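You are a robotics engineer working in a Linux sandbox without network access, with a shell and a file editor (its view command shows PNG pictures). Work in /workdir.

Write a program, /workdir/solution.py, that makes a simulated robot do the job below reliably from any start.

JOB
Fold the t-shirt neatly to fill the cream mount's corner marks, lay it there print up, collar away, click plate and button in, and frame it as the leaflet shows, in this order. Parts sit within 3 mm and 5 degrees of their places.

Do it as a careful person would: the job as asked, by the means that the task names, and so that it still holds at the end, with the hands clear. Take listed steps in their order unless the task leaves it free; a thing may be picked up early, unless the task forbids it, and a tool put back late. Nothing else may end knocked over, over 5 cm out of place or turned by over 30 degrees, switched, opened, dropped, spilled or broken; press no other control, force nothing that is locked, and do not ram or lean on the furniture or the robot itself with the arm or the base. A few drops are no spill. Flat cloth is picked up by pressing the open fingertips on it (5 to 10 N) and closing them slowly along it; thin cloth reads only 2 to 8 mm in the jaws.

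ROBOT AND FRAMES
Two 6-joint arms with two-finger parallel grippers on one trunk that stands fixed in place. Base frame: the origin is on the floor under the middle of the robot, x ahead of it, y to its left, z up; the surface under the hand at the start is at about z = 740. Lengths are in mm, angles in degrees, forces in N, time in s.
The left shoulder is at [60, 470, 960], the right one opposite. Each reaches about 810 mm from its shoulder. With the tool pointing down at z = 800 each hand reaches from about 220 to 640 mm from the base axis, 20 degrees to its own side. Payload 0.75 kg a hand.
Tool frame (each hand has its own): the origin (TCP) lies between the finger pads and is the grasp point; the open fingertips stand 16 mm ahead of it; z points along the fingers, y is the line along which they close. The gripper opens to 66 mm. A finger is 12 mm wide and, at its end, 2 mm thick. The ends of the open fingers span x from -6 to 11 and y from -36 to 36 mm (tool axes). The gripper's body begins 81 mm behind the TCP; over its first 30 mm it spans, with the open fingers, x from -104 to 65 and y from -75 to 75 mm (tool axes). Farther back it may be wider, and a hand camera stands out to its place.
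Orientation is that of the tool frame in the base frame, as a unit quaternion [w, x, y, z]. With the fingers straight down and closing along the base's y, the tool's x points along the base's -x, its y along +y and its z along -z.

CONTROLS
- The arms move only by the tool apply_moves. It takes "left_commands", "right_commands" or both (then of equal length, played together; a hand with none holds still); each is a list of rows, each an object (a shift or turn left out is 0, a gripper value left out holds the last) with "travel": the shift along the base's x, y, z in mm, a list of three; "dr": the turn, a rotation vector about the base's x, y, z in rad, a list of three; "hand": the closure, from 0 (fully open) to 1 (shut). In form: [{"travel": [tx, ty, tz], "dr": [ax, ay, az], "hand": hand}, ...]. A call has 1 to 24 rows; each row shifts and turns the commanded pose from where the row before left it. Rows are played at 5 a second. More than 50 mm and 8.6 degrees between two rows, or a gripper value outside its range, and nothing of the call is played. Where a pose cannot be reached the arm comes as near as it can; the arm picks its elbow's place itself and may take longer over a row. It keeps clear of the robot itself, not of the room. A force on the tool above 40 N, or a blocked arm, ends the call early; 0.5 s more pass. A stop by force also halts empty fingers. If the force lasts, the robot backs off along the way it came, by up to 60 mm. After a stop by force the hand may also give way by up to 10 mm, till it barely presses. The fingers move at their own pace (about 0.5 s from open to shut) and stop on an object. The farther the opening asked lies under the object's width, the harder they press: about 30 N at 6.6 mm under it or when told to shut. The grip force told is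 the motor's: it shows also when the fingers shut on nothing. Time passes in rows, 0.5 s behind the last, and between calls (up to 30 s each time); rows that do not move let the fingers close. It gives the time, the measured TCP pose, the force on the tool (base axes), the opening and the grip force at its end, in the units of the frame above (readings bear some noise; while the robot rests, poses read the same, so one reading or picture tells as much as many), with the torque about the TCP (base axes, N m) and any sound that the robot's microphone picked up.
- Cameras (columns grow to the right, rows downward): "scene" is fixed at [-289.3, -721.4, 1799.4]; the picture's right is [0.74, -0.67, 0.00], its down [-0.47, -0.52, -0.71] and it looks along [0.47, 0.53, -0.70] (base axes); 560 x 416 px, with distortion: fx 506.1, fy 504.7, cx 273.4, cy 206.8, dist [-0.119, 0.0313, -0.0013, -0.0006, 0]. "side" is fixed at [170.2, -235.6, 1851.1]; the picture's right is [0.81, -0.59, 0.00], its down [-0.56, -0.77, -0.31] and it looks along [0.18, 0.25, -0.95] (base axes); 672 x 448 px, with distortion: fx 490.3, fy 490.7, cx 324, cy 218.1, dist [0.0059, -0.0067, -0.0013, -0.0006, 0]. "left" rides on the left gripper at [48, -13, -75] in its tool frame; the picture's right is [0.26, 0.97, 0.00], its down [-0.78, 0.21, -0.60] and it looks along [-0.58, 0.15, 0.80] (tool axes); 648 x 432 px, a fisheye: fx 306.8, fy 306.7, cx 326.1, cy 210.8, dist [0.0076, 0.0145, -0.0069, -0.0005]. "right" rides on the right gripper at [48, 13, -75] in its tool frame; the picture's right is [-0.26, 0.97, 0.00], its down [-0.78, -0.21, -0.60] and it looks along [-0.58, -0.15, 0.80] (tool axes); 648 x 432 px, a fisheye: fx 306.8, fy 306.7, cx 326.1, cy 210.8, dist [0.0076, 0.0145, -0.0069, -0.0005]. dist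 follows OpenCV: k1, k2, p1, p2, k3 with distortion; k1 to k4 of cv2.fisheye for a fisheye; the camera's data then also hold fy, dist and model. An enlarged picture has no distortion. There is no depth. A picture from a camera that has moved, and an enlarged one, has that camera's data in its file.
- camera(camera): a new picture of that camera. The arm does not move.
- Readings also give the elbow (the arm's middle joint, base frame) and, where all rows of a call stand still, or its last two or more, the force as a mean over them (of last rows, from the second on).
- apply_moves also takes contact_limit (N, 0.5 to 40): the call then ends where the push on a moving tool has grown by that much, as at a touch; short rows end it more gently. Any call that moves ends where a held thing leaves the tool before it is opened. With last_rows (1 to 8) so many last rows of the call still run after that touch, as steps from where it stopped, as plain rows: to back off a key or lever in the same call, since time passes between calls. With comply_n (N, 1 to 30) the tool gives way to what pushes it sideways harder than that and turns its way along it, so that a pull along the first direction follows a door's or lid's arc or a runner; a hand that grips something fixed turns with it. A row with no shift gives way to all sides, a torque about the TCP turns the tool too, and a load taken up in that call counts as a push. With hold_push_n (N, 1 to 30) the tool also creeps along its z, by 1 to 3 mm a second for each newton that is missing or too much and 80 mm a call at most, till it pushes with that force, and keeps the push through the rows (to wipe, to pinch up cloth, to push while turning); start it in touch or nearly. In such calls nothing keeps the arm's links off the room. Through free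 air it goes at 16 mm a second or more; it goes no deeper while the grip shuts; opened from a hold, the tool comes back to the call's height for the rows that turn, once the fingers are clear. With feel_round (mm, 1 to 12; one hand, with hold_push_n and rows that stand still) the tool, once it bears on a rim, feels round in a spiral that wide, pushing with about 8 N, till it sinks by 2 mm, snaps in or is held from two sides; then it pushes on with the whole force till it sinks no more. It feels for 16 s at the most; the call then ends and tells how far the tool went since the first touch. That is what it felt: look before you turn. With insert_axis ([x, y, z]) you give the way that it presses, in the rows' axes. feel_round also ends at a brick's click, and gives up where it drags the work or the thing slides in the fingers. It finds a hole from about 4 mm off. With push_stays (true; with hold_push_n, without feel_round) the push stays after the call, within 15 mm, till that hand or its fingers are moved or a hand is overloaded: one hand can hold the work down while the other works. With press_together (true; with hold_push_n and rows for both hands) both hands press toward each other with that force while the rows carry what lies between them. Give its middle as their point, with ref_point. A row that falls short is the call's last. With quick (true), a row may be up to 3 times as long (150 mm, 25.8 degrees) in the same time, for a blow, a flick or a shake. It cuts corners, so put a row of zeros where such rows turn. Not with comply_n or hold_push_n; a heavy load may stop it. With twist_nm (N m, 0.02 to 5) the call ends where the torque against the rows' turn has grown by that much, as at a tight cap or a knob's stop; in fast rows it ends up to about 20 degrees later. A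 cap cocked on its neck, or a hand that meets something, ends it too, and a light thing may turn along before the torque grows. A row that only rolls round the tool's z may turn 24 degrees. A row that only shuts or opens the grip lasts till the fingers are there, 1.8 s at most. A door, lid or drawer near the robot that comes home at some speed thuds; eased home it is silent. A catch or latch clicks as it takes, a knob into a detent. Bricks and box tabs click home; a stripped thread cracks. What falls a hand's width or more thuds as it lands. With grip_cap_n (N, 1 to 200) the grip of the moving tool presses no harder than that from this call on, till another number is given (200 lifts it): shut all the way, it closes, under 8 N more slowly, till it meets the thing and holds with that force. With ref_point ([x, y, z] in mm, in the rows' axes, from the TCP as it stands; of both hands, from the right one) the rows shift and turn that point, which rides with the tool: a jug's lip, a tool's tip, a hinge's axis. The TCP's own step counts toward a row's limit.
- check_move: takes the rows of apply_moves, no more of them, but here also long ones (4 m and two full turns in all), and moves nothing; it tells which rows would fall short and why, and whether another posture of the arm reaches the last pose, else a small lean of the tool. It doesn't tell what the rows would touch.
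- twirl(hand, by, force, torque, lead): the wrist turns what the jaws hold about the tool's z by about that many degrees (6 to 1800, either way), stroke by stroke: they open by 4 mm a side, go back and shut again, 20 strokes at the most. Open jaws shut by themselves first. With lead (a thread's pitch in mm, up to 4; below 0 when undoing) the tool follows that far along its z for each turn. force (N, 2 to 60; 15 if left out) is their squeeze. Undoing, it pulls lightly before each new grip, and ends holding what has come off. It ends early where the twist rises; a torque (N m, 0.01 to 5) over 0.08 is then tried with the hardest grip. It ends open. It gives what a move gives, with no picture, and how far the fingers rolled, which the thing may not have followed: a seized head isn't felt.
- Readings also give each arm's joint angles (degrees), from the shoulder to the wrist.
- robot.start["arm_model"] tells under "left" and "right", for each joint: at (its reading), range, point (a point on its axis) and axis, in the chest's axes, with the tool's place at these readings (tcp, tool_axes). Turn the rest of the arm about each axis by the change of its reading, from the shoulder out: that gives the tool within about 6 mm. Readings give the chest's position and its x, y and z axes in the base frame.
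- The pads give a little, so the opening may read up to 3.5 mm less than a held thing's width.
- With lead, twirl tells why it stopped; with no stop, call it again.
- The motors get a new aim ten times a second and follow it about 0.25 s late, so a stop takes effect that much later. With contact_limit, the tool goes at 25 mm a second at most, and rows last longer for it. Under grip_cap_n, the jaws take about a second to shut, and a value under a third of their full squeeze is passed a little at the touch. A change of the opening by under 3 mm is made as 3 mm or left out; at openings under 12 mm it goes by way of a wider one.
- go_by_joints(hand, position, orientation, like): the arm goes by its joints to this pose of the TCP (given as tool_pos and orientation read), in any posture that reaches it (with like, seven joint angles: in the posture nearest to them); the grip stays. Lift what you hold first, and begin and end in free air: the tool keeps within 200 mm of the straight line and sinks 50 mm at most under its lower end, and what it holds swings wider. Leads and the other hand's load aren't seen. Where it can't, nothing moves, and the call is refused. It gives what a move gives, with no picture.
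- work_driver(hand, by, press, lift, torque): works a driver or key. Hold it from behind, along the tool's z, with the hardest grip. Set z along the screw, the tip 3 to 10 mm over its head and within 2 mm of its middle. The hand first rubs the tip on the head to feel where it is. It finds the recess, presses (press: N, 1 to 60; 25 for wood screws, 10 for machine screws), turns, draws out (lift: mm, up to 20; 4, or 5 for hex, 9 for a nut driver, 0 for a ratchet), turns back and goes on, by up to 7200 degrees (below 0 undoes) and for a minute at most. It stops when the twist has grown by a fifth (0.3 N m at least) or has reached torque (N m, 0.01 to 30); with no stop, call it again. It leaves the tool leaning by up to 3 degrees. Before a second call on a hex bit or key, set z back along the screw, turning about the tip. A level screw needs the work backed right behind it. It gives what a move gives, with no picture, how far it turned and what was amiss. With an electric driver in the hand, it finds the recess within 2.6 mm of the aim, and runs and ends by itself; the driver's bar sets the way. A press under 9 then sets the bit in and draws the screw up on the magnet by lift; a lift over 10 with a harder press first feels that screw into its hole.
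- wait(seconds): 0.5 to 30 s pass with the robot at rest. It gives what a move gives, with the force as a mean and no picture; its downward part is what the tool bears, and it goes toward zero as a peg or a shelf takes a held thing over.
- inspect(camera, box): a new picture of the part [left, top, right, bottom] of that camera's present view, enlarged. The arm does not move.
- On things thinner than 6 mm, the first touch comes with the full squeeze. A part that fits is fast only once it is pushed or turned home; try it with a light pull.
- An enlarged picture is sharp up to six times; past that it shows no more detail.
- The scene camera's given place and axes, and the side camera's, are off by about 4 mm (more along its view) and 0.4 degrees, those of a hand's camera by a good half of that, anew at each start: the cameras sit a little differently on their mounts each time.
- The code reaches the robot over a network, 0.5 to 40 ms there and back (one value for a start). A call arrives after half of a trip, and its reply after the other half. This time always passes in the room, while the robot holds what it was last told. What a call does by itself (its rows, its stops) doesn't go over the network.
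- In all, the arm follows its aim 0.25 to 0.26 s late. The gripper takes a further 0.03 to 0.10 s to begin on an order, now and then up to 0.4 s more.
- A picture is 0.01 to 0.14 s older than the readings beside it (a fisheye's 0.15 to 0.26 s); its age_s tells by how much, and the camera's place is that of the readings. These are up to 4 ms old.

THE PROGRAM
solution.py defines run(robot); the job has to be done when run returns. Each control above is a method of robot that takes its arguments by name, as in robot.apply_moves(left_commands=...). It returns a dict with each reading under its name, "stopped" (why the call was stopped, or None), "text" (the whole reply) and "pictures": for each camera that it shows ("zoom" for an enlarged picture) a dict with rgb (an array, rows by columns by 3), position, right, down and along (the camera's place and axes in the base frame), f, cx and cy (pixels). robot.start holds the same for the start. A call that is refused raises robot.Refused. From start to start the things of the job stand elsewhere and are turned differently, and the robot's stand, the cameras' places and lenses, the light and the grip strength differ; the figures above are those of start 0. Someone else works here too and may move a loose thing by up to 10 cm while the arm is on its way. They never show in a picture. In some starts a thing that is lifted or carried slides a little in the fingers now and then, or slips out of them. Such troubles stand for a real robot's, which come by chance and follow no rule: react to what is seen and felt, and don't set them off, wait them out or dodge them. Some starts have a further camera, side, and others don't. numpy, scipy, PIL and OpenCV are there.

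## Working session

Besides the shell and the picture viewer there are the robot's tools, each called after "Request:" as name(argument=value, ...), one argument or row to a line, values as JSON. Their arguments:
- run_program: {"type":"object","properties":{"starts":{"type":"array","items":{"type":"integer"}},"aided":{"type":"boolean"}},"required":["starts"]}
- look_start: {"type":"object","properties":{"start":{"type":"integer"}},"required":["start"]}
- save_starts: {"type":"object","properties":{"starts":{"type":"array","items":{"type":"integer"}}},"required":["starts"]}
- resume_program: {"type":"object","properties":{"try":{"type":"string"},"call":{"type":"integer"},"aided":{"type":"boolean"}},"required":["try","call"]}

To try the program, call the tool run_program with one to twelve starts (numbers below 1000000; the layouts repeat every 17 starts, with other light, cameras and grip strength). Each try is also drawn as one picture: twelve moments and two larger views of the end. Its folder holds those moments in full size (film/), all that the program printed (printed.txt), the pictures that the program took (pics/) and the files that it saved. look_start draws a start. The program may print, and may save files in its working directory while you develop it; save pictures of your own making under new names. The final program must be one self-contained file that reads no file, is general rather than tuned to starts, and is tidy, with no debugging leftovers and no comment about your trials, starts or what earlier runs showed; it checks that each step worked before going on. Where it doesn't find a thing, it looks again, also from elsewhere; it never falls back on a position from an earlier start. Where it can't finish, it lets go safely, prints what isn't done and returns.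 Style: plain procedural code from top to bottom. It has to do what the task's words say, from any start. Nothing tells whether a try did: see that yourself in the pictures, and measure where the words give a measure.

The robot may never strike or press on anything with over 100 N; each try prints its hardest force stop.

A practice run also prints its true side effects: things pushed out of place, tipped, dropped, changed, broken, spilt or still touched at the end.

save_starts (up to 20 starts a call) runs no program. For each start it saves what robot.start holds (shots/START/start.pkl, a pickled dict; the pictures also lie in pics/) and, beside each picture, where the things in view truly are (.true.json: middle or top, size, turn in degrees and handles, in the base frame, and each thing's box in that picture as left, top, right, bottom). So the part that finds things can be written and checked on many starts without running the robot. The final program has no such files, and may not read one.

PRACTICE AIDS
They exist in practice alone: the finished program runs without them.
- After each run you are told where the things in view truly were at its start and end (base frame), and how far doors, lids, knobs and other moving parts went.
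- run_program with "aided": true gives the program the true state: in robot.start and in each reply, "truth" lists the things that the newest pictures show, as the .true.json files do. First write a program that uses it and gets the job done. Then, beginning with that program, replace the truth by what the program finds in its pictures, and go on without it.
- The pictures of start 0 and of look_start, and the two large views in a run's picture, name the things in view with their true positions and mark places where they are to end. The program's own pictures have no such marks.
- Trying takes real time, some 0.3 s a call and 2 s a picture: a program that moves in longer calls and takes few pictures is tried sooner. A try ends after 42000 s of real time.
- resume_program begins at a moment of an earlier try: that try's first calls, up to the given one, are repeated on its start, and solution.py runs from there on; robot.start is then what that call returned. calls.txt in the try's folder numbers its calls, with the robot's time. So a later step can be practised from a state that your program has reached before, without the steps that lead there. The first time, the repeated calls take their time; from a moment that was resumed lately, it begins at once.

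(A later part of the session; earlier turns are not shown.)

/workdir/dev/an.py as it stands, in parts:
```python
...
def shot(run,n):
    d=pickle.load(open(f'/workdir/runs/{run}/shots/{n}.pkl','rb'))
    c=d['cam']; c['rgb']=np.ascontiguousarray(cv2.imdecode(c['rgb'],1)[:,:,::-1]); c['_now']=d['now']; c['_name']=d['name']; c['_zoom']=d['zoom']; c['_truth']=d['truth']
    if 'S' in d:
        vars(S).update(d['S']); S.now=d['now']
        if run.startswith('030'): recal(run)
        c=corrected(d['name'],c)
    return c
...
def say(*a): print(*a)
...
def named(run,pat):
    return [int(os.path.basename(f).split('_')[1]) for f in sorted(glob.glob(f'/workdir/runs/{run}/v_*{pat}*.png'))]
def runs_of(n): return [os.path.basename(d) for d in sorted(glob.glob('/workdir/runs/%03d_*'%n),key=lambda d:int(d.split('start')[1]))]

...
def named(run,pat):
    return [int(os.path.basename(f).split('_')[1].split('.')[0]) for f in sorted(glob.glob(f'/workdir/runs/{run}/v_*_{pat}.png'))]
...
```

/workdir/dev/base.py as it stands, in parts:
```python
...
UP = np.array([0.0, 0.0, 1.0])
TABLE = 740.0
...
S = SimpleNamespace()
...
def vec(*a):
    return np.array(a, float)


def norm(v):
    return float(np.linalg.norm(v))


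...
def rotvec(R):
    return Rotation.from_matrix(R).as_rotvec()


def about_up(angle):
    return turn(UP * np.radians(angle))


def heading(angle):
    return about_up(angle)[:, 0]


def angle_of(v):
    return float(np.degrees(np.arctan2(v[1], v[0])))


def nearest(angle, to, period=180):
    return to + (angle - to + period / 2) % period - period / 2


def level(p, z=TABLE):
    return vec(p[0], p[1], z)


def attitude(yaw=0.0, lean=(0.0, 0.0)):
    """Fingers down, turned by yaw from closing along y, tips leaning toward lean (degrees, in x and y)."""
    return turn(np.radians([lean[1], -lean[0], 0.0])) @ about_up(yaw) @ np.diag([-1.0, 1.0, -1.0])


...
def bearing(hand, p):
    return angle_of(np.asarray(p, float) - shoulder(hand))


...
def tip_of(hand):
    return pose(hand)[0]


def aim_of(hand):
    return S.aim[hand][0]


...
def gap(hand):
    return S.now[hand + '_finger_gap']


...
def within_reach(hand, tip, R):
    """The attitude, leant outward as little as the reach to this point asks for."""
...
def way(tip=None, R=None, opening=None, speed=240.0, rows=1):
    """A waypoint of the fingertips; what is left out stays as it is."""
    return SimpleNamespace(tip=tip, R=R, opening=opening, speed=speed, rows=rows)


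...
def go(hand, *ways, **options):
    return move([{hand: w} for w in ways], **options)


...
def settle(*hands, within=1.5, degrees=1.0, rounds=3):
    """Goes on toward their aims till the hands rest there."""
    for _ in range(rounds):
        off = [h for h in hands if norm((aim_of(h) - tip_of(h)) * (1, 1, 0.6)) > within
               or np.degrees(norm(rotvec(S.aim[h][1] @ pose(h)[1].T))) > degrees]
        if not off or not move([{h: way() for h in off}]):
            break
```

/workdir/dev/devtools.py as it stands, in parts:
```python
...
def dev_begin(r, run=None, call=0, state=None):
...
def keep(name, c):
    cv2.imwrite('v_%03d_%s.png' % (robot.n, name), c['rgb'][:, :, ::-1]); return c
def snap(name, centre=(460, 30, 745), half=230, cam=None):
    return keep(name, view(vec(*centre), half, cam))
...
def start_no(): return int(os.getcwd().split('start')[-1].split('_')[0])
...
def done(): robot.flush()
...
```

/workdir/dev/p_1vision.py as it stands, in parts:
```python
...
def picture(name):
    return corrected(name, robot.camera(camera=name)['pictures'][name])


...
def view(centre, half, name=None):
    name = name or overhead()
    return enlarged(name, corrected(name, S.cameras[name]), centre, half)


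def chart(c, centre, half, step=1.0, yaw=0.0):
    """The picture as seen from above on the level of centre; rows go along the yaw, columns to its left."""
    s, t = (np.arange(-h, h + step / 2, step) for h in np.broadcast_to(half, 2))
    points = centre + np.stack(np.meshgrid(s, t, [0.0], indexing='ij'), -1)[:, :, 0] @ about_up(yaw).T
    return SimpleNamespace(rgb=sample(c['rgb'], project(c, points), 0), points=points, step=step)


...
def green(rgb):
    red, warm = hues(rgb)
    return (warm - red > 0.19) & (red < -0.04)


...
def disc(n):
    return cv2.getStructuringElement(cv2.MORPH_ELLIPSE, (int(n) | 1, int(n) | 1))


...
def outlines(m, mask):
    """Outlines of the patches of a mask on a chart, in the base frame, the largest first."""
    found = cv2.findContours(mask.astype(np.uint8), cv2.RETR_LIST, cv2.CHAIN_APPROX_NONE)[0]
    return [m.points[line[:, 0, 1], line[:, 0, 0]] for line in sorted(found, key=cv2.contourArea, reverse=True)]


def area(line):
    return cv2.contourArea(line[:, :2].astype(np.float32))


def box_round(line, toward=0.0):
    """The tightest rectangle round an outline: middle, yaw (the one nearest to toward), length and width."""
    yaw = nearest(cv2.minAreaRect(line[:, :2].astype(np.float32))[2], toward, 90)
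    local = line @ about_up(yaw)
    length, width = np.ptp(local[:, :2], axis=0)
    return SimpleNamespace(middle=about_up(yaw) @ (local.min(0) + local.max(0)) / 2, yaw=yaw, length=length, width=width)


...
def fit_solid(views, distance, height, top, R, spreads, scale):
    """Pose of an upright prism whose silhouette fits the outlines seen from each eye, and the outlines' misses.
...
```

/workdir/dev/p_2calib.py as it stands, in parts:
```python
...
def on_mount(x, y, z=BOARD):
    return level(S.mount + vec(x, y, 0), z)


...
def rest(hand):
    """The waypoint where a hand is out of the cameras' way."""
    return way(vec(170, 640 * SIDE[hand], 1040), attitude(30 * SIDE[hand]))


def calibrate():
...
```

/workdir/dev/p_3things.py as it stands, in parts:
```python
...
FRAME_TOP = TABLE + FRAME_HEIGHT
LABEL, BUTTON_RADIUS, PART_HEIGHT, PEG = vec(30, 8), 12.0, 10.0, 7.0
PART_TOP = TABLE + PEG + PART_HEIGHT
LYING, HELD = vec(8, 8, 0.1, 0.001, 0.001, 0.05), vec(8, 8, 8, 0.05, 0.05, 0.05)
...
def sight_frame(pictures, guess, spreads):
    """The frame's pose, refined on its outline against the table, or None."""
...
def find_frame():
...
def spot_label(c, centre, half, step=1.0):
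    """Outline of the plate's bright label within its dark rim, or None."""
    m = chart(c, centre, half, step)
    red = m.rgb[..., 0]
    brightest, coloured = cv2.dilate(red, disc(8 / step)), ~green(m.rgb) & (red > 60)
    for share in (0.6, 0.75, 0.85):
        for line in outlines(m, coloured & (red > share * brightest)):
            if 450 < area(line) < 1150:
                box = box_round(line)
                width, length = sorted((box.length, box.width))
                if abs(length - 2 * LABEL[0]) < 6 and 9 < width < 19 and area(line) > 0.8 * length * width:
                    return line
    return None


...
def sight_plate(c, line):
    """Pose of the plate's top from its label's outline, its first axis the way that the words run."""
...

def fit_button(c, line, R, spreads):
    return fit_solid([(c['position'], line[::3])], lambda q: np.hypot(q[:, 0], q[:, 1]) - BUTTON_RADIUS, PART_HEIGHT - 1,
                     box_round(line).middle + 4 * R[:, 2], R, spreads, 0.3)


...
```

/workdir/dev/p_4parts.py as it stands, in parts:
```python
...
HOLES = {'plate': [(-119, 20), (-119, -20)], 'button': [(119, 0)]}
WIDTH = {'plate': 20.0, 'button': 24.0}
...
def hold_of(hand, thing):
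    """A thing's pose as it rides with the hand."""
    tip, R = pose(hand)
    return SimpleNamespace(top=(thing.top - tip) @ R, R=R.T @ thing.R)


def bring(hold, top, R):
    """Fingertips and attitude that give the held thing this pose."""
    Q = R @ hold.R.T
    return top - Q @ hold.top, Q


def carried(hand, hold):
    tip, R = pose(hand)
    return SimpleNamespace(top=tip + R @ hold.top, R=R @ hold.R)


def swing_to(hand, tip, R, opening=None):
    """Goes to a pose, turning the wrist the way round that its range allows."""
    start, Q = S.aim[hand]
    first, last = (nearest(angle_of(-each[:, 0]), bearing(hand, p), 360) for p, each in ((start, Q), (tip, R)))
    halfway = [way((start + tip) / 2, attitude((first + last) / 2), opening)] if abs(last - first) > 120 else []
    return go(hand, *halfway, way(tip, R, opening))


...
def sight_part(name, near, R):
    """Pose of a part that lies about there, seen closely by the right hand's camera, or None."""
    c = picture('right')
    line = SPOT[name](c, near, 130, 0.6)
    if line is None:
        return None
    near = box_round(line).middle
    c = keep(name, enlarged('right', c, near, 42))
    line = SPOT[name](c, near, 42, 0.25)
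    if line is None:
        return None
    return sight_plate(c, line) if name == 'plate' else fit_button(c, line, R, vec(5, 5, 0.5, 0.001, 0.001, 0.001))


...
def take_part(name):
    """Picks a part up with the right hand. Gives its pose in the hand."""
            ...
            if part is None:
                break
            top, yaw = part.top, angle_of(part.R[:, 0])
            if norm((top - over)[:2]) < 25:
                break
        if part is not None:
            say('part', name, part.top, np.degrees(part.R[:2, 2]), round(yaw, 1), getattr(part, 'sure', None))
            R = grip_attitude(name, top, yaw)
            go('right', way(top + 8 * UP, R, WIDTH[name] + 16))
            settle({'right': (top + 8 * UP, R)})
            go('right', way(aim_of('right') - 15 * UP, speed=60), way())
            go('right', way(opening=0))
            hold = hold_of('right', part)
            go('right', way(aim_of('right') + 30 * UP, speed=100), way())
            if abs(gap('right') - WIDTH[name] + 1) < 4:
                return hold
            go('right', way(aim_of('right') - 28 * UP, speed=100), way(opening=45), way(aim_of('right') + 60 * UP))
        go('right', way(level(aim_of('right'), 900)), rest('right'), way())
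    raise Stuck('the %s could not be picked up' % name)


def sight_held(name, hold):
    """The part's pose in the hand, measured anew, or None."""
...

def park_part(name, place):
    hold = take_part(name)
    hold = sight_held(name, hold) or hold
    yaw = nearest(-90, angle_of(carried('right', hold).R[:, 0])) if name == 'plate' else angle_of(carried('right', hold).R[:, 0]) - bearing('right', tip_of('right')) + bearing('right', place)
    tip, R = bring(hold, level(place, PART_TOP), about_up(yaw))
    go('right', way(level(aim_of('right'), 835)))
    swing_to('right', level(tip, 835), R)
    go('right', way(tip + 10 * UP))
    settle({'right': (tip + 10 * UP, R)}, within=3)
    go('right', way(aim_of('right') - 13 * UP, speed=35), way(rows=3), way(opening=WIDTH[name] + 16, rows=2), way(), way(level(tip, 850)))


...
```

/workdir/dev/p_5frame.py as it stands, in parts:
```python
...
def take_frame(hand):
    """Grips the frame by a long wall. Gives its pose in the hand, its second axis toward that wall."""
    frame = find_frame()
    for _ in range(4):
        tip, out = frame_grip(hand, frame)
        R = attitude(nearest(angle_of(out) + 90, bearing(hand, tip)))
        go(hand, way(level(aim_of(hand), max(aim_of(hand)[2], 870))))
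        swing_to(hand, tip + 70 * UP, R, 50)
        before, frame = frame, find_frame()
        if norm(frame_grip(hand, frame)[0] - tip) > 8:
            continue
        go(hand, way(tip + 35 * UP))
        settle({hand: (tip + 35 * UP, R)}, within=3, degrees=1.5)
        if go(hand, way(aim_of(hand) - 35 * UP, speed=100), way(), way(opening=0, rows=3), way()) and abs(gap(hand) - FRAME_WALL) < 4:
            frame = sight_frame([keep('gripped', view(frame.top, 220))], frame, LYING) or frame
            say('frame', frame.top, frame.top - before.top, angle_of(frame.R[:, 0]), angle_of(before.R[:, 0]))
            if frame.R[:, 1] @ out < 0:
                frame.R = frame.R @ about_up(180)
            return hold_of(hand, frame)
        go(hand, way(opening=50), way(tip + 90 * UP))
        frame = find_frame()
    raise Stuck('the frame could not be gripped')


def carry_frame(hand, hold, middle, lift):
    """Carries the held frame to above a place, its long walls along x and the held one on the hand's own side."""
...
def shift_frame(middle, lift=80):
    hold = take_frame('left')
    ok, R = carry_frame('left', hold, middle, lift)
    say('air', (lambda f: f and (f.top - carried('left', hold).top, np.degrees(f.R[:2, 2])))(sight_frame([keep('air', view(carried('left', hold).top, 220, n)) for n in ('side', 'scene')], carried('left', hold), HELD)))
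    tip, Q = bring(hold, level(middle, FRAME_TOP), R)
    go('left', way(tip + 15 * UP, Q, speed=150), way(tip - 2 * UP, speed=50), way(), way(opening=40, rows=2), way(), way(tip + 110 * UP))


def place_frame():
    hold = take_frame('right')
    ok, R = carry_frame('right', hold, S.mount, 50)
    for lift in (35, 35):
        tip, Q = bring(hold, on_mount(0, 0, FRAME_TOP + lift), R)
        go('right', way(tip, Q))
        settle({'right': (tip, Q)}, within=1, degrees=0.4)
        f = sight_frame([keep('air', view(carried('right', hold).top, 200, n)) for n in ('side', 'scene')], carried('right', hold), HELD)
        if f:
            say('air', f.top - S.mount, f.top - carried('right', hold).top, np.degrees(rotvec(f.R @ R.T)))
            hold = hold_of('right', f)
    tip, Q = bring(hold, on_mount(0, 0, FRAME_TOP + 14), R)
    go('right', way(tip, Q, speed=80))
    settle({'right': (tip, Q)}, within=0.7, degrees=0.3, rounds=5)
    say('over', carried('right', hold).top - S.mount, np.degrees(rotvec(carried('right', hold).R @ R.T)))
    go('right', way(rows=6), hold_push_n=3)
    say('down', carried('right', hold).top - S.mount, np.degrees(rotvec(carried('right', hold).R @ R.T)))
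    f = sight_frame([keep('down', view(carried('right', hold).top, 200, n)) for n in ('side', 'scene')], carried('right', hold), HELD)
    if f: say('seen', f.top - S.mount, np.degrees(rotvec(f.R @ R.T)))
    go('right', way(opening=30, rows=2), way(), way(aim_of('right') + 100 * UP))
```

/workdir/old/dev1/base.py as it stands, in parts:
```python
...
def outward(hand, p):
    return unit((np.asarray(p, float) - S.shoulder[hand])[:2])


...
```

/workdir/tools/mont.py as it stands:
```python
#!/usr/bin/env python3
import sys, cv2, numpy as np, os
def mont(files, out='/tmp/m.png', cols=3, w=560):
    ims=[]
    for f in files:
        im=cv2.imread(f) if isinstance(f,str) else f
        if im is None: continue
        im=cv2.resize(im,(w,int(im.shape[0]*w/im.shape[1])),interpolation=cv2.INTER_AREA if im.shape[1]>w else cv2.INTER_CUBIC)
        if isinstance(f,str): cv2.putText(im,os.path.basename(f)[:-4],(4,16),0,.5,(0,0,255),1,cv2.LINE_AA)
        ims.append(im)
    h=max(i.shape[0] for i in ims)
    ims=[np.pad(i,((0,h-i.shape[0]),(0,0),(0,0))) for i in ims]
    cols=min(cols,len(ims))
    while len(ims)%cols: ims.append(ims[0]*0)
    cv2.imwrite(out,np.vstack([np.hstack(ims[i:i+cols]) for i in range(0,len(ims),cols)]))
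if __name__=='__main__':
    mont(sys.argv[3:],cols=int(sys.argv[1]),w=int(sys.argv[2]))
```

```bash
cd /workdir; python3 - <<'E'
s=open('dev/p_3things.py').read()
s=s.replace("PART_TOP = TABLE + PEG + PART_HEIGHT","PART_TOP = TABLE + PEG + PART_HEIGHT").replace("12.0, 10.0, 7.0","12.0, 9.5, 7.0")
s=s.replace("cv2.dilate(red, disc(8 / step)), ~green(m.rgb) & (red > 60)","cv2.dilate(red, disc(max(3 / step, 7))), ~green(m.rgb) & (red > 55)")
s=s.replace("for share in (0.6, 0.75, 0.85):","for share in (0.6, 0.75, 0.85, 0.45):")
a=s.index('def fit_button')
s=s[:a]+'''def sight_button(c, line, R):
    """Pose of the button's top from its outline, for given axes."""
    return fit_solid([(c['position'], line[::3])], lambda q: np.hypot(q[:, 0], q[:, 1]) - BUTTON_RADIUS, PART_HEIGHT - 2,
                     box_round(line).middle, R, vec(5, 5, 2, 0.001, 0.001, 0.001), 0.2)


def find_hole(c, place):
    """The peg hole near where it is expected, or None."""
    m = chart(c, place, 11, 0.2)
    red = m.rgb[..., 0]
    dots = [line.mean(0) for line in outlines(m, red < 0.55 * np.percentile(red, 70))
            if 9 < area(line) < 30 and np.ptp(line, axis=0).max() < 7]
    return min(dots, key=lambda dot: norm(dot - place), default=None)
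'''
open('dev/p_3things.py','w').write(s)

s=open('dev/p_4parts.py').read()
s=s.replace("fit_button(c, line, R, vec(5, 5, 0.5, 0.001, 0.001, 0.001))","sight_button(c, line, R)")
s=s.replace('''            go('right', way(top + 8 * UP, R, WIDTH[name] + 16))
            settle({'right': (top + 8 * UP, R)})
            go('right', way(aim_of('right') - 15 * UP, speed=60), way())
''','''            go('right', way(top + 10 * UP, R, WIDTH[name] + 14))
            settle('right', within=2.5)
            go('right', way(top - 6 * UP, speed=50))
            settle('right')
''')
s=s.replace("way(aim_of('right') + 30 * UP, speed=100), way())","way(aim_of('right') + 30 * UP, speed=100))")
s=s[:s.index('def park_part')]+'''def upright(name, hold, place, turned=180):
    """The part's axes for standing at a place: the plate along y, the button so that the hand faces outward."""
    yaw = angle_of(carried('right', hold).R[:, 0])
    if name == 'plate':
        return about_up(nearest(-90, yaw, turned))
    return about_up(yaw - bearing('right', tip_of('right')) + bearing('right', place))


def park_part(name, place):
    hold = take_part(name)
    hold = sight_held(name, hold) or hold
    tip, R = bring(hold, level(place, PART_TOP), upright(name, hold, place))
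    go('right', way(level(aim_of('right'), 835)))
    swing_to('right', level(tip, 835), R)
    go('right', way(tip + 10 * UP))
    settle('right', within=2)
    go('right', way(tip - 2.5 * UP, speed=25), way(rows=2), way(opening=WIDTH[name] + 14, rows=3), way(), way(level(tip, 850)))


def heard_click():
    return any(word in S.now['text'].partition('heard')[2] for word in ('snap', 'click'))


def set_in(name):
    """Stands a part in its holes. True if its pegs went in."""
    hold = take_part(name)
    holes = np.array([on_mount(*each) for each in HOLES[name]])
    place = holes.mean(0)
    axes = upright(name, hold, place, 360)
    tip, R = bring(hold, place + (PEG + PART_HEIGHT) * UP, axes)
    hole = max(holes, key=lambda each: each @ R[:, 0])
    aside = level(hole - place - 41 * R[:, 0], 8)
    go('right', way(level(aim_of('right'), 835)))
    swing_to('right', level(tip + aside, 835), R)
    go('right', way(tip + aside), way())
    hold = sight_held(name, hold) or hold
    seen = find_hole(keep('holes', picture('right')), hole)
    say('hole', None if seen is None else (seen - hole)[:2])
    place = place if seen is None else place + seen - hole
    tip, R = bring(hold, place + (PEG + PART_HEIGHT) * UP, axes)
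    for shift in [0 * UP] + [radius * heading(angle) for radius in (1.3, 2.4) for angle in range(0, 360, 60)]:
        go('right', way(tip + shift + 9 * UP, R, speed=120), way(tip + shift + 4 * UP, speed=50))
        settle('right', within=0.7, degrees=0.6, rounds=4)
        go('right', way(tip + shift - 6 * UP, speed=25), way())
        say('try', shift[:2], tip_of('right') - tip)
        if (tip - tip_of('right'))[2] > 3:
            go('right', way(tip_of('right')), way(opening=WIDTH[name] + 10, rows=2), way(), way(tip + 20 * UP, speed=100))
            return True
    return False


def press_home(name):
    top = np.mean([on_mount(*each) for each in HOLES[name]], 0) + (PART_HEIGHT + 2) * UP
    R = within_reach('right', top, attitude(nearest(angle_of(-S.aim['right'][1][:, 0]), 0, 360)))
    go('right', way(top + 15 * UP - 2.5 * R[:, 0], R, 0), way(aim_of('right') * 0 + top + 3 * UP - 2.5 * R[:, 0], speed=60))
    settle('right')
    go('right', way(rows=10), hold_push_n=28, insert_axis=[0, 0, -1])
    say('pressed', tip_of('right') - top, heard_click())
    go('right', way(aim_of('right') + 40 * UP))
    go('right', way(aim_of('right') + 40 * UP))


def insert_part(name):
    if set_in(name):
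        press_home(name)
'''
open('dev/p_4parts.py','w').write(s)
s=open('dev/p_5frame.py').read()
s=s.replace("settle({hand: (tip + 35 * UP, R)}, within=3, degrees=1.5)","settle(hand, within=3, degrees=1.5)")
s=s.replace("settle({'right': (tip, Q)},","settle('right',")
s=s.replace("ok, R = carry_frame('right', hold, S.mount, 50)","ok, R = carry_frame('right', hold, S.mount, 90)")
s=s.replace("    go('right', way(rows=6), hold_push_n=3)\n","    go('right', way(tip - 16 * UP, speed=30), way())\n")
open('dev/p_5frame.py','w').write(s)
E
cat > /tmp/t.py <<'E'
exec(open('/workdir/dev/an.py').read())
np.set_printoptions(precision=2)
for run in runs_of(31):
    out=[run]
    for n in named(run,'plate'):
        c=shot(run,n); P=tip_of('right')+7*UP
        if gap('right')>30: continue
        l=spot_label(c,P,42,0.25)
        if l is None: out+=[n,None]; continue
        f=sight_plate(c,l); h=hold_of('right',f); out+=[n,h.top,np.degrees(h.R[:2,2]).round(),np.median(f.misses).round(2)]
    print(*out)
E
python3 /tmp/t.py; sed -i "s/^            for n in ('side','scene'): snap('b'+n.*/            if L==5: [snap('b'+n,vec(318,-327,750),40,n) for n in ('side','scene')]/" /tmp/e.py; cat > /tmp/e.py <<'E'
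def run(r):
    dev_begin(r); calibrate(); L=start_no()%17
    try:
        if L in (4,8,14):
            place_frame(); go('right',rest('right'),way())
            f=sight_frame([keep('end', view(S.mount, 200, n)) for n in ('side', 'scene')], SimpleNamespace(top=on_mount(0,0,FRAME_TOP),R=np.eye(3)), HELD)
            if f: say('end', f.top - S.mount, np.degrees(rotvec(f.R)))
        else:
            park_part('plate',on_mount(-20,-175)); go('right',rest('right'),way())
            insert_part('plate'); go('right',rest('right'),way())
            insert_part('button'); go('right',rest('right'),way())
            snap('end',S.mount,200)
            shift_frame(vec(S.mount[0],S.mount[1]+700,0)); go('left',rest('left'),way()); f=find_frame(); say('end',f.top-S.mount,angle_of(f.R[:,0]))
    except Stuck as e: say('STUCK',e)
    done()
E
tools/b < /tmp/e.py
cat > tools/g <<'E'
#!/bin/bash
# tools/g RUN regex [start]: matching log lines
for d in /workdir/runs/$(printf %03d $1)_start${3:-*}; do echo "== $(basename $d)"; grep -E "$2" $d/log.txt | sed -E "s/apply_moves//; s/_commands//g; s/'//g; s/array//g; s/ +/ /g; s/real [^ ]*//; s/\(the readings are from after the stop\)//; s/; the commanded pose is now the measured one//g; s/ STOP .*/ STOP/; s/([0-9]\.[0-9])[0-9]+/\1/g" | cut -c1-${W:-170}; tail -n 4 $d/printed.txt; done
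E
chmod +x tools/g
```

```text
031_start221 36 [ 0.2   0.08 -9.79] [ 3. -2.] 0.05 88 [ 2.3   0.32 -5.53] [ 1. -3.] 0.07
031_start222 34 [ 4.97 -0.45 -5.46] [-10.  -1.] 0.07 87 [ 0.4   3.37 -1.26] [-0. 38.] 0.14
031_start224 33 [ 3.2   0.54 -8.42] [-2.  0.] 0.05
031_start225
031_start226
031_start227 33 [ 2.49  0.23 -9.71] [ 1. -0.] 0.07
031_start229
031_start231 32 [  0.06  -0.17 -10.6 ] [ 1. -0.] 0.05
031_start234 33 [ 2.62 -0.24 -8.92] [ 0. -1.] 0.06
031_start235
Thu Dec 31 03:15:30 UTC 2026
```

Request:
run_program(
  starts=[221,222,224,227,234,225,229],
  aided=true,
)

```text
start 221: the program ran to its end; ended at 92 s after 84 calls; force stops 0; side effects: none; picture: runs/033_start221/film.png
truly, at the start (base frame, mm): yellow baby t-shirt middle [451.0, 34.0, 763.0], its own corners (two of the hem, then the upper outer ends) [[493.0, -27.0, 775.0], [345.0, 8.0, 742.0], [461.0, 130.0, 741.0], [516.0, -16.0, 767.0]], the middle of its top edge [504.0, -27.0, 742.0], 25% lying open; open box frame middle [418.0, 362.0, 764.0], turned -8.0 degrees; keepsake plate middle [308.0, -364.0, 749.0], turned -121.0 degrees; keepsake button middle [310.0, -100.0, 748.0], turned 101.0 degrees; peg holder middle [233.0, -253.0, 744.0], turned -90.0 degrees
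truly, at the end (base frame, mm): yellow baby t-shirt middle [451.0, 34.0, 763.0], its own corners (two of the hem, then the upper outer ends) [[493.0, -27.0, 775.0], [345.0, 8.0, 742.0], [461.0, 130.0, 741.0], [516.0, -16.0, 767.0]], the middle of its top edge [504.0, -27.0, 742.0], 25% lying open; open box frame middle [418.0, 362.0, 764.0], turned -8.0 degrees; keepsake plate middle [445.0, -512.0, 750.0], turned -82.0 degrees; keepsake button middle [310.0, -100.0, 748.0], turned 101.0 degrees

start 222: the program ran to its end; ended at 85 s after 60 calls; force stops 0; side effects: none; picture: runs/033_start222/film.png
truly, at the start (base frame, mm): yellow baby t-shirt middle [513.0, 73.0, 763.0], its own corners (two of the hem, then the upper outer ends) [[569.0, 24.0, 775.0], [417.0, 22.0, 742.0], [499.0, 168.0, 741.0], [588.0, 41.0, 767.0]], the middle of its top edge [579.0, 28.0, 742.0], 25% lying open; open box frame middle [546.0, 376.0, 764.0], turned -80.0 degrees; keepsake plate middle [593.0, -114.0, 748.0], turned -100.0 degrees; keepsake button middle [363.0, -365.0, 748.0], turned 170.0 degrees; peg holder middle [333.0, -253.0, 744.0], turned -90.0 degrees
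truly, at the end (base frame, mm):

start 224: the program ran to its end; ended at 142 s after 133 calls; force stops 0; side effects: none; picture: runs/033_start224/film.png
truly, at the start (base frame, mm): yellow baby t-shirt middle [463.0, 123.0, 763.0], its own corners (two of the hem, then the upper outer ends) [[519.0, 74.0, 775.0], [367.0, 72.0, 742.0], [449.0, 218.0, 741.0], [538.0, 91.0, 767.0]], the middle of its top edge [529.0, 78.0, 742.0], 25% lying open; open box frame middle [541.0, 405.0, 764.0], turned -4.0 degrees; keepsake plate middle [396.0, -79.0, 749.0], turned 90.0 degrees; keepsake button middle [275.0, -337.0, 748.0], turned -88.0 degrees; peg holder middle [283.0, -203.0, 744.0], turned -90.0 degrees
truly, at the end (base frame, mm): yellow baby t-shirt middle [463.0, 123.0, 763.0], its own corners (two of the hem, then the upper outer ends) [[519.0, 74.0, 775.0], [367.0, 72.0, 742.0], [449.0, 218.0, 741.0], [538.0, 91.0, 767.0]], the middle of its top edge [529.0, 78.0, 742.0], 25% lying open; open box frame middle [480.0, 482.0, 764.0], turned -69.0 degrees; keepsake plate middle [341.0, -198.0, 750.0], turned -90.0 degrees; keepsake button middle [579.0, -198.0, 751.0], turned -91.0 degrees

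start 227: the program ran to its end; ended at 147 s after 141 calls; force stops 1, the hardest at 46 N; side effects: none; picture: runs/033_start227/film.png
truly, at the start (base frame, mm): yellow baby t-shirt middle [481.0, -27.0, 763.0], its own corners (two of the hem, then the upper outer ends) [[542.0, -68.0, 775.0], [392.0, -89.0, 742.0], [454.0, 67.0, 741.0], [559.0, -48.0, 767.0]], the middle of its top edge [552.0, -63.0, 742.0], 25% lying open; open box frame middle [407.0, 307.0, 764.0], turned 6.0 degrees; keepsake plate middle [336.0, -92.0, 748.0], turned -62.0 degrees; keepsake button middle [340.0, -168.0, 748.0], turned 50.0 degrees; peg holder middle [283.0, -303.0, 744.0], turned -90.0 degrees; leaflet middle [706.0, -6.0, 873.0], turned -88.0 degrees
truly, at the end (base frame, mm): yellow baby t-shirt middle [481.0, -27.0, 763.0], its own corners (two of the hem, then the upper outer ends) [[542.0, -68.0, 775.0], [392.0, -89.0, 742.0], [454.0, 67.0, 741.0], [559.0, -48.0, 767.0]], the middle of its top edge [552.0, -63.0, 742.0], 25% lying open; open box frame middle [459.0, 390.0, 764.0], turned -81.0 degrees; keepsake plate middle [341.0, -297.0, 750.0], turned -90.0 degrees; keepsake button middle [579.0, -298.0, 751.0], turned 22.0 degrees

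start 234: the program ran to its end; ended at 170 s after 165 calls; force stops 1, the hardest at 44 N; side effects: none; picture: runs/033_start234/film.png
truly, at the start (base frame, mm): yellow baby t-shirt middle [463.0, 23.0, 763.0], its own corners (two of the hem, then the upper outer ends) [[519.0, -26.0, 775.0], [367.0, -28.0, 742.0], [449.0, 118.0, 741.0], [538.0, -9.0, 767.0]], the middle of its top edge [529.0, -22.0, 742.0], 25% lying open; open box frame middle [461.0, 260.0, 764.0], turned -87.0 degrees; keepsake plate middle [362.0, -185.0, 748.0], turned -11.0 degrees; keepsake button middle [306.0, -74.0, 748.0], turned -168.0 degrees; peg holder middle [283.0, -303.0, 744.0], turned -90.0 degrees
truly, at the end (base frame, mm): yellow baby t-shirt middle [463.0, 23.0, 763.0], its own corners (two of the hem, then the upper outer ends) [[519.0, -26.0, 775.0], [367.0, -28.0, 742.0], [449.0, 118.0, 741.0], [538.0, -9.0, 767.0]], the middle of its top edge [529.0, -22.0, 742.0], 25% lying open; open box frame middle [461.0, 405.0, 764.0], turned -90.0 degrees; keepsake plate middle [341.0, -297.0, 750.0], turned -90.0 degrees; keepsake button middle [579.0, -298.0, 751.0], turned 154.0 degrees

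start 225: the program ran to its end; ended at 64 s after 56 calls; force stops 0; side effects: none; picture: runs/033_start225/film.png
truly, at the start (base frame, mm): yellow baby t-shirt middle [513.0, -127.0, 763.0], its own corners (two of the hem, then the upper outer ends) [[569.0, -176.0, 775.0], [417.0, -178.0, 742.0], [499.0, -32.0, 741.0], [588.0, -159.0, 767.0]], the middle of its top edge [579.0, -172.0, 742.0], 25% lying open; open box frame middle [529.0, 120.0, 764.0], turned 92.0 degrees; keepsake plate middle [473.0, -260.0, 748.0], turned -100.0 degrees; keepsake button middle [317.0, -188.0, 748.0], turned -140.0 degrees; peg holder middle [333.0, -453.0, 744.0], turned -90.0 degrees
truly, at the end (base frame, mm): yellow baby t-shirt middle [513.0, -127.0, 763.0], its own corners (two of the hem, then the upper outer ends) [[569.0, -176.0, 775.0], [417.0, -178.0, 742.0], [499.0, -32.0, 741.0], [588.0, -159.0, 767.0]], the middle of its top edge [579.0, -172.0, 742.0], 25% lying open; open box frame middle [511.0, -448.0, 764.0], turned 90.0 degrees; keepsake plate middle [473.0, -260.0, 748.0], turned -100.0 degrees; keepsake button middle [317.0, -188.0, 748.0], turned -140.0 degrees; peg holder middle [333.0, -453.0, 744.0], turned -90.0 degrees

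start 229: the program ran to its end; ended at 65 s after 56 calls; force stops 0; side effects: none; picture: runs/033_start229/film.png
truly, at the start (base frame, mm): yellow baby t-shirt middle [471.0, -216.0, 763.0], its own corners (two of the hem, then the upper outer ends) [[535.0, -253.0, 774.0], [386.0, -289.0, 745.0], [438.0, -122.0, 741.0], [553.0, -231.0, 767.0]], the middle of its top edge [545.0, -250.0, 742.0], 26% lying open; open box frame middle [428.0, 134.0, 764.0], turned 101.0 degrees; keepsake plate middle [401.0, -323.0, 748.0], turned 39.0 degrees; keepsake button middle [318.0, -117.0, 748.0], turned 48.0 degrees; peg holder middle [283.0, -503.0, 744.0], turned -90.0 degrees; leaflet middle [739.0, -115.0, 873.0], turned -96.0 degrees
truly, at the end (base frame, mm): yellow baby t-shirt middle [471.0, -216.0, 763.0], its own corners (two of the hem, then the upper outer ends) [[535.0, -253.0, 774.0], [386.0, -289.0, 745.0], [438.0, -122.0, 741.0], [553.0, -231.0, 767.0]], the middle of its top edge [545.0, -250.0, 742.0], 26% lying open; open box frame middle [461.0, -498.0, 764.0], turned 90.0 degrees; keepsake plate middle [401.0, -323.0, 748.0], turned 39.0 degrees; keepsake button middle [318.0, -117.0, 748.0], turned 48.0 degrees; peg holder middle [283.0, -503.0, 744.0], turned -90.0 degrees
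```

```bash
cd /workdir; tools/g 33 "^(part|held|hole|try|pressed|STUCK|frame|air|end|over|down|seen)|STOP|heard"
```

```text
== 033_start221
part plate [ 310.6 -362.5 758.7] [-0.4 -4.2] -121.1 0.3
held plate [-1.4 -1.1 -7.1] [-0.6 -0.1 -6.4] [ 0.4 0.7 -0.1] 0.0
part plate [ 389.5 -421.9 756. ] [ 1.1 -1.2] -90.4 0.3
part plate [ 434.9 -508.7 753.6] [-35.2 -4.1] -83.1 0.4
part plate [ 442.6 -508.6 753.4] [-35.3 -4.3] -82.7 0.4
STUCK the plate could not be picked up
== 033_start222
part plate [ 596.8 -112.2 756.1] [ 0.2 -1.1] -99.9 0.3
held plate [-0.7 0.5 -5.9] [-0.9 -0.9 -6.7] [ 7.4 0.3 -0.6] 0.0
STUCK the plate could not be picked up
== 033_start224
part plate [394.2 -78.3 758.3] [-0.7 2.6] 89.8 0.3
held plate [ 0.5 1.2 -6.4] [ 0.7 0.7 -6.9] [-1.1 -0.4 -0.4] 0.0
part plate [ 436.1 -373.1 755.1] [ 0.8 -0.3] 89.7 0.3
held plate [-0.5 0.5 -5.7] [-0.7 0.6 -8.8] [ 3.1 -0.7 -0.6] 0.0
hole [-0.2 -2.5]
try [0. 0.] [ 0.6 1.1 -0.4]
try [1.3 0. ] [ 0.7 -0.1 -5.5]
#70 {right: 10, hold_push_n: 28, insert_axis: [0, 0, -1]}  t=82.8 | r [342, -196, 758] e[2.6, 2.7, -5.2] F[-6, -4, 28] g0.0 [heard: snap]
pressed [ 2.6 0.2 -2.2] True
part button [ 275.7 -335.4 753.9] [-0. 0.] 0.0 None
held button [-2.2 0. -6. ] [ 1. 1.3 -10.1] [ 0. -0. -0.] 0.2
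hole [ 0.1 -0.3]
try [0. 0.] [-0.4 0.2 -0.2]
try [1.3 0. ] [2.2 0.6 0.2]
try [0.7 1.1] [-0.8 0.3 -5.5]
#113 {right: 10, hold_push_n: 28, insert_axis: [0, 0, -1]}  t=122.5 | r [582, -193, 759] e[2.3, 2.0, -5.0] F[-14, -8, 30] g0.0 [heard: snap]
pressed [ 4.6 3.1 -2. ] True
frame [539.7 406.7 788. ] [ 1. -0.2 -0. ] 86.1 86.0
air (([ 0.9, 2. , -1.3]), ([ 0.7, -1.6]))
end [ 20.1 680.8 39. ] 20.5
== 033_start225
frame [533.3 122.5 788. ] [1.7 2. 0. ] 2.3 1.7
air [-2.2 -5.5 88.5] [-2.8 -4.9 15.7] [ 8. 0.4 -0.2]
air [-0.3 -0.2 74.2] [-0.2 -0.5 0.4] [ 0.2 -0.1 0.3]
over [-1.6 1.6 53.6] [0.2 0.1 0.3]
down [ 1.3 -0.3 39.9] [-0.2 -0.4 -0. ]
seen [ 0.3 -0.6 39.8] [-0. -0.2 0.4]
end [ 0.9 -0.1 39.5] [ 0.1 -0.2 0.3]
== 033_start227
part plate [339.8 -94.9 756.9] [ 1. -1.] -62.9 0.4
held plate [ 0. -1. -6.7] [-2.1 0.4 -7.1] [-1. 0.9 0.2] 0.1
part plate [ 441.6 -474.4 755.1] [-0. 1.8] -89.5 0.4
held plate [-1. -0.9 -7.4] [ 0.3 0.3 -9.2] [-0. 1.3 0.1] 0.0
hole [-0.6 -0.9]
try [0. 0.] [-0.2 -0.2 -5.7]
#65 {right: 10, hold_push_n: 28, insert_axis: [0, 0, -1]}  t=75.3 | r [349, -297, 759] e[6.2, 3.2, -4.2] F[-1, 0, 0] g0.0 [heard: snap, stopped in row 6 (right hand): the
pressed [ 6.2 0.7 -1.2] True
part button [ 339.2 -171. 753.9] [-0. -0.] -0.0 None
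held button [-4. 0.3 -6.5] [-1.7 1. -9.9] [ 0. -0. -0.] 0.2
hole [-0.4 0.9]
try [0. 0.] [ 1.5 -0.5 0. ]
try [1.3 0. ] [ 2. -2. -0.]
try [0.7 1.1] [ 1.7 0.2 -0.2]
try [-0.6 1.1] [ 1.6 0.5 -0.4]
try [-1.3 0. ] [-1.2 -0.1 -5.3]
#121 {right: 10, hold_push_n: 28, insert_axis: [0, 0, -1]}  t=126.4 | r [586, -297, 759] e[3.0, -0.5, -5.0] F[-10, -2, 32] g0.0 [heard: snap]
pressed [ 5.3 0.3 -2. ] True
frame [408.8 306. 788. ] [ 0.4 -0.1 0. ] -83.9 -83.8
air (([ 4.2, 2.4, -2.5]), ([ 0.5, -1.4]))
end [ -1.4 688. 39. ] 8.8
== 033_start229
frame [434.2 132.4 788. ] [ 0.4 -1.7 -0. ] 10.4 10.4
air [-1.9 0.5 77.2] [-0. 0.2 4.9] [ 1.4 -0.6 0.4]
air [ 0.6 0.1 74.8] [ 0.1 -0.2 0.1] [-0.2 0.1 -0.1]
over [-0.6 -0.4 51. ] [-0.2 -0.2 0.1]
down [ 0.6 -1. 39.3] [-0.2 -0.3 -0.2]
seen [ 0.8 -1.7 39.9] [ 0.6 0. -0.3]
end [ 1.2 -0.6 40.3] [ 0.5 -0. -0.2]
== 033_start234
part plate [ 360.5 -182.7 756.7] [-0.7 -0.3] -11.0 0.4
held plate [-1. 1.5 -7.2] [ 1. -0.3 -7.7] [-1.1 1.1 -0.2] 0.0
part plate [ 437.7 -472.9 756.2] [1.7 0.1] -90.0 0.4
held plate [-0.5 -0.1 -6.4] [ 0.7 0.2 -5.6] [-2.7 -0.6 -0.6] 0.0
hole [ 0.5 -0.2]
try [0. 0.] [ 1.8 -0.8 -0.8]
try [1.3 0. ] [ 2. 1.7 -1.1]
try [0.7 1.1] [ 4.7 4. -1.2]
try [-0.6 1.1] [ 0.7 1.7 -1.3]
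try [-1.3 0. ] [-0.3 1.7 -1.3]
try [-0.7 -1.1] [ 0.3 -0.1 -5.3]
#92 {right: 10, hold_push_n: 28, insert_axis: [0, 0, -1]}  t=96.5 | r [346, -295, 759] e[7.1, 3.3, -4.8] F[2, 0, 1] g0.0 [heard: snap, stopped in row 6 (right hand): the 
pressed [ 7.1 0.8 -1.8] True
part button [302.2 -73.8 757.9] [-0. -0.] -0.0 None
held button [-0.3 -0.3 -6.2] [ 0.7 0.6 -6.5] [ 0. -0. -0.] 0.2
hole [-0.4 0.2]
try [0. 0.] [2.7 2.1 0.2]
try [1.3 0. ] [ 2.4 -0.3 0.3]
try [0.7 1.1] [2.1 2.3 0.2]
try [-0.6 1.1] [1.5 2.5 0.2]
try [-1.3 0. ] [-1.3 0.6 -5.2]
#145 {right: 10, hold_push_n: 28, insert_axis: [0, 0, -1]}  t=147.3 | r [589, -291, 758] e[9.2, 4.2, -5.6] F[-20, -7, 30] g0.0 [heard: snap]
pressed [11.6 5.1 -2.6] True
frame [459.7 264.6 788. ] [-0.2 3.6 -0. ] 3.1 3.0
air (([-0.5, 0.8, -1.5]), ([-0. , -1.4]))
end [ 2.2 702.2 39. ] 0.3
```

```bash
cd /workdir; W=140 tools/l 33 221 | sed -n '/^held/,$p' | grep -v inspect | cut -c1-140| sed -n 8,42p; W=140 tools/l 33 222 | sed -n '/^held/,$p' | sed -n 2,22p;  W=140 tools/l 33 234 | sed -n '/^hole/,/^try .0.7/p' | head -22
```

```text
#44 {right: 16} real 4.8/108 t=56.5 | r [388, -422, 815] e[-0.6, 0.2, -1.4] F[-8, -1, 2] g39.8
#45 {right: 1} real 0.9/109 t=57.2 | r [389, -422, 815] e[0.4, 0.8, -1.1] F[0, 0, -6] g39.8
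#46 camera {camera: right} real 1.1/110
part plate [ 389.5 -421.9 756. ] [ 1.1 -1.2] -90.4 0.3540885
#48 {right: 2} real 1.4/113 t=58.3 | r [391, -422, 768] e[1.2, 0.0, 2.2] F[2, 0, 4] g33.8
#49 {right: 2} real 1.5/115 t=59.2 | r [389, -422, 750] e[-0.8, -0.2, -0.4] F[3, 0, 3] g33.8
#50 {right: 1} real 1.6/116 t=60.4 | r [387, -423, 749] e[-2.1, -1.3, -0.9] F[-8, -3, 2] g0.0
#51 {right: 2} real 1.2/117 t=61.5 | r [389, -422, 778] e[-0.2, 0.0, -1.5] F[-2, 0, -6] g0.0
#52 {right: 6} real 2.1/119 t=63.4 | r [391, -420, 840] e[1.8, 1.7, -0.5] F[-2, 0, -6] g44.5
#53 {right: 19} real 4.8/124 t=67.7 | r [170, -641, 1043] e[-0.4, -1.4, 2.7] F[-3, 4, -6] g44.5
#56 {right: 9} real 2.7/128 t=70.2 | r [432, -507, 815] e[-1.7, 1.6, -1.7] F[-8, 0, 2] g41.5
#57 {right: 1} real 1.2/130 t=70.9 | r [435, -508, 817] e[1.7, 0.2, 0.2] F[-9, 2, 1] g41.5
#58 camera {camera: right} real 0.9/131
part plate [ 434.9 -508.7 753.6] [-35.2 -4.1] -83.1 0.4335121
#60 {right: 2} real 1.2/133 t=72.0 | r [436, -511, 766] e[1.3, -2.2, 1.9] F[1, 0, 2] g33.6
#61 {right: 1} real 0.8/134 t=72.7 | r [435, -509, 763] e[0.3, -0.2, -1.0] F[2, -1, 3] g33.6
#62 {right: 2} real 1.0/135 t=73.7 | r [434, -508, 748] e[-0.6, 0.5, 0.7] F[2, -1, 4] g33.6
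#63 {right: 1} real 1.1/136 t=74.4 | r [434, -508, 748] e[-0.4, 0.4, 0.3] F[-7, 1, 7] g8.7
#64 {right: 2} real 1.4/137 t=75.3 | r [434, -509, 775] e[-0.7, -0.6, -2.3] F[0, -1, -6] g8.7
#65 {right: 6} real 3.2/140 t=77.6 | r [436, -509, 837] e[1.5, -0.1, -0.9] F[-2, 0, -6] g44.7
#66 {right: 11} real 2.9/143 t=80.4 | r [170, -639, 1043] e[-0.4, 1.3, 3.0] F[1, 2, -6] g44.7
#69 {right: 9} real 2.7/148 t=82.8 | r [438, -509, 816] e[-2.2, -0.7, -0.6] F[-9, 0, 0] g41.7
#70 {right: 1} real 0.9/148 t=83.5 | r [442, -510, 816] e[1.3, -0.8, -0.2] F[-9, 0, 1] g41.7
#71 camera {camera: right} real 0.8/149
part plate [ 442.6 -508.6 753.4] [-35.3 -4.3] -82.7 0.42191678
#73 {right: 2} real 1.3/152 t=84.7 | r [443, -508, 764] e[0.8, 0.4, 0.4] F[1, 0, 3] g33.8
#74 {right: 2} real 1.0/153 t=85.6 | r [443, -508, 747] e[0.1, 0.7, -0.1] F[1, 0, 3] g33.8
#75 {right: 1} real 1.3/154 t=86.3 | r [443, -509, 747] e[0.3, -0.5, -0.7] F[5, -1, 1] g8.7
#76 {right: 2} real 1.4/155 t=87.2 | r [441, -509, 776] e[-1.4, -0.1, -1.8] F[-1, 0, -7] g8.7
#77 {right: 6} real 2.4/158 t=89.1 | r [444, -509, 837] e[1.7, -0.5, -0.2] F[-1, -1, -5] g44.7
#78 {right: 11} real 2.9/161 t=91.9 | r [171, -639, 1042] e[0.7, 0.9, 2.5] F[1, 0, -6] g44.7
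STUCK the plate could not be picked up
#30 {right: 2} real 2.4/81 t=38.8 | r [597, -110, 835] e[-0.1, 1.9, -0.1] F[-2, 0, -6] g19.0
#31 {right: 8} real 4.1/85 t=41.0 | r [494, -424, 837] e[0.6, -2.6, 1.7] F[12, 0, -3] g19.0
#32 {right: 2} real 2.0/87 t=41.9 | r [492, -419, 760] e[-0.8, 2.6, 0.5] F[2, 0, 3] g19.0
#33 {right: 1} real 1.6/89 t=42.7 | r [492, -422, 759] e[-0.8, -0.5, -0.9] F[-9, 0, 2] g19.0
#34 {right: 12} real 4.9/94 t=46.1 | r [492, -422, 849] e[-0.9, -1.0, -0.9] F[-1, 0, -5] g33.9
#35 {right: 17} real 5.1/99 t=50.1 | r [170, -638, 1041] e[0.1, 1.9, 1.1] F[0, 1, -6] g33.9
#36 inspect side real 0.6/100
#37 inspect side real 0.6/100
#38 {right: 16} real 4.8/105 t=54.1 | r [495, -424, 818] e[1.0, -1.6, 1.6] F[-10, -2, 0] g39.9
#39 {right: 1} real 1.3/106 t=54.8 | r [494, -424, 815] e[-0.1, -1.5, -2.0] F[4, -1, 2] g39.9
#40 camera {camera: right} real 1.2/108
#41 {right: 20} real 5.9/114 t=59.5 | r [170, -638, 1040] e[0.1, 2.3, -0.0] F[-1, 3, -6] g39.9
#42 inspect side real 0.9/115
#43 inspect side real 0.7/115
#44 {right: 14} real 4.4/120 t=63.0 | r [535, -416, 816] e[-2.7, 0.2, -0.8] F[-11, -2, 1] g39.9
#45 {right: 1} real 0.8/121 t=63.8 | r [539, -416, 817] e[1.7, 0.6, 0.5] F[-13, -1, 1] g39.9
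#46 camera {camera: right} real 1.1/122
#47 inspect right real 1.0/123
#48 {right: 18} real 4.8/128 t=68.2 | r [172, -642, 1042] e[1.6, -1.8, 2.5] F[0, 2, -6] g39.9
#49 inspect side real 0.8/128
#50 inspect side real 0.5/129
hole [ 0.5 -0.2]
#54 {right: 2} real 1.5/126 t=62.6 | r [339, -299, 764] e[-0.6, -2.6, -0.2] F[-6, -4, 3] g18.9
#55 {right: 1} real 1.1/127 t=63.3 | r [341, -296, 765] e[2.0, 0.3, 1.0] F[-5, -6, 2] g18.9
#56 {right: 1} real 1.1/128 t=64.0 | r [339, -295, 764] e[0.0, 2.1, -0.2] F[4, 1, 2] g18.9
#57 {right: 1} real 1.0/129 t=64.8 | r [338, -296, 764] e[-1.2, 0.5, -0.1] F[1, 3, 1] g18.9
#58 {right: 1} real 1.2/130 t=65.5 | r [339, -298, 764] e[-0.5, -1.0, -0.2] F[-1, 0, 2] g18.9
#59 {right: 3} real 1.9/132 t=66.6 | r [341, -298, 759] e[1.8, -0.8, 5.2] F[-4, -4, 12] g18.9
try [0. 0.] [ 1.8 -0.8 -0.8]
#60 {right: 2} real 1.4/133 t=67.6 | r [339, -298, 760] e[-2.0, -0.9, -4.0] F[-5, -3, 3] g18.9
#61 {right: 1} real 1.2/135 t=68.3 | r [341, -297, 762] e[0.5, -0.5, -1.5] F[0, -1, -7] g18.9
#62 {right: 1} real 1.2/136 t=69.0 | r [342, -296, 763] e[1.5, 0.7, -1.0] F[7, 4, -6] g18.9
#63 {right: 1} real 1.2/137 t=69.8 | r [340, -297, 764] e[-1.0, -0.6, 0.0] F[6, 3, -5] g18.9
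#64 {right: 1} real 1.1/138 t=70.5 | r [340, -296, 764] e[-0.8, 0.5, 0.3] F[3, 2, -3] g18.9
#65 {right: 3} real 1.8/140 t=71.6 | r [341, -295, 759] e[0.7, 1.7, 4.9] F[-5, -2, 14] g18.9
try [1.3 0. ] [ 2. 1.7 -1.1]
#66 {right: 2} real 1.7/142 t=72.6 | r [341, -296, 760] e[1.4, -0.6, -4.2] F[3, 1, 0] g18.9
#67 {right: 1} real 1.0/143 t=73.3 | r [337, -299, 762] e[-2.7, -3.0, -1.4] F[0, 0, -7] g18.9
#68 {right: 1} real 1.1/144 t=74.0 | r [340, -296, 765] e[-0.1, -0.2, 1.0] F[0, -2, -6] g18.9
#69 {right: 3} real 1.7/145 t=75.2 | r [344, -293, 759] e[4.0, 2.8, 4.8] F[-1, -1, 10] g18.9
try [0.7 1.1] [ 4.7 4. -1.2]
hole [-0.4 0.2]
#112 {right: 3} real 1.9/210 t=116.9 | r [577, -297, 759] e[-1.9, -1.4, -4.1] F[3, 3, 1] g21.4
```

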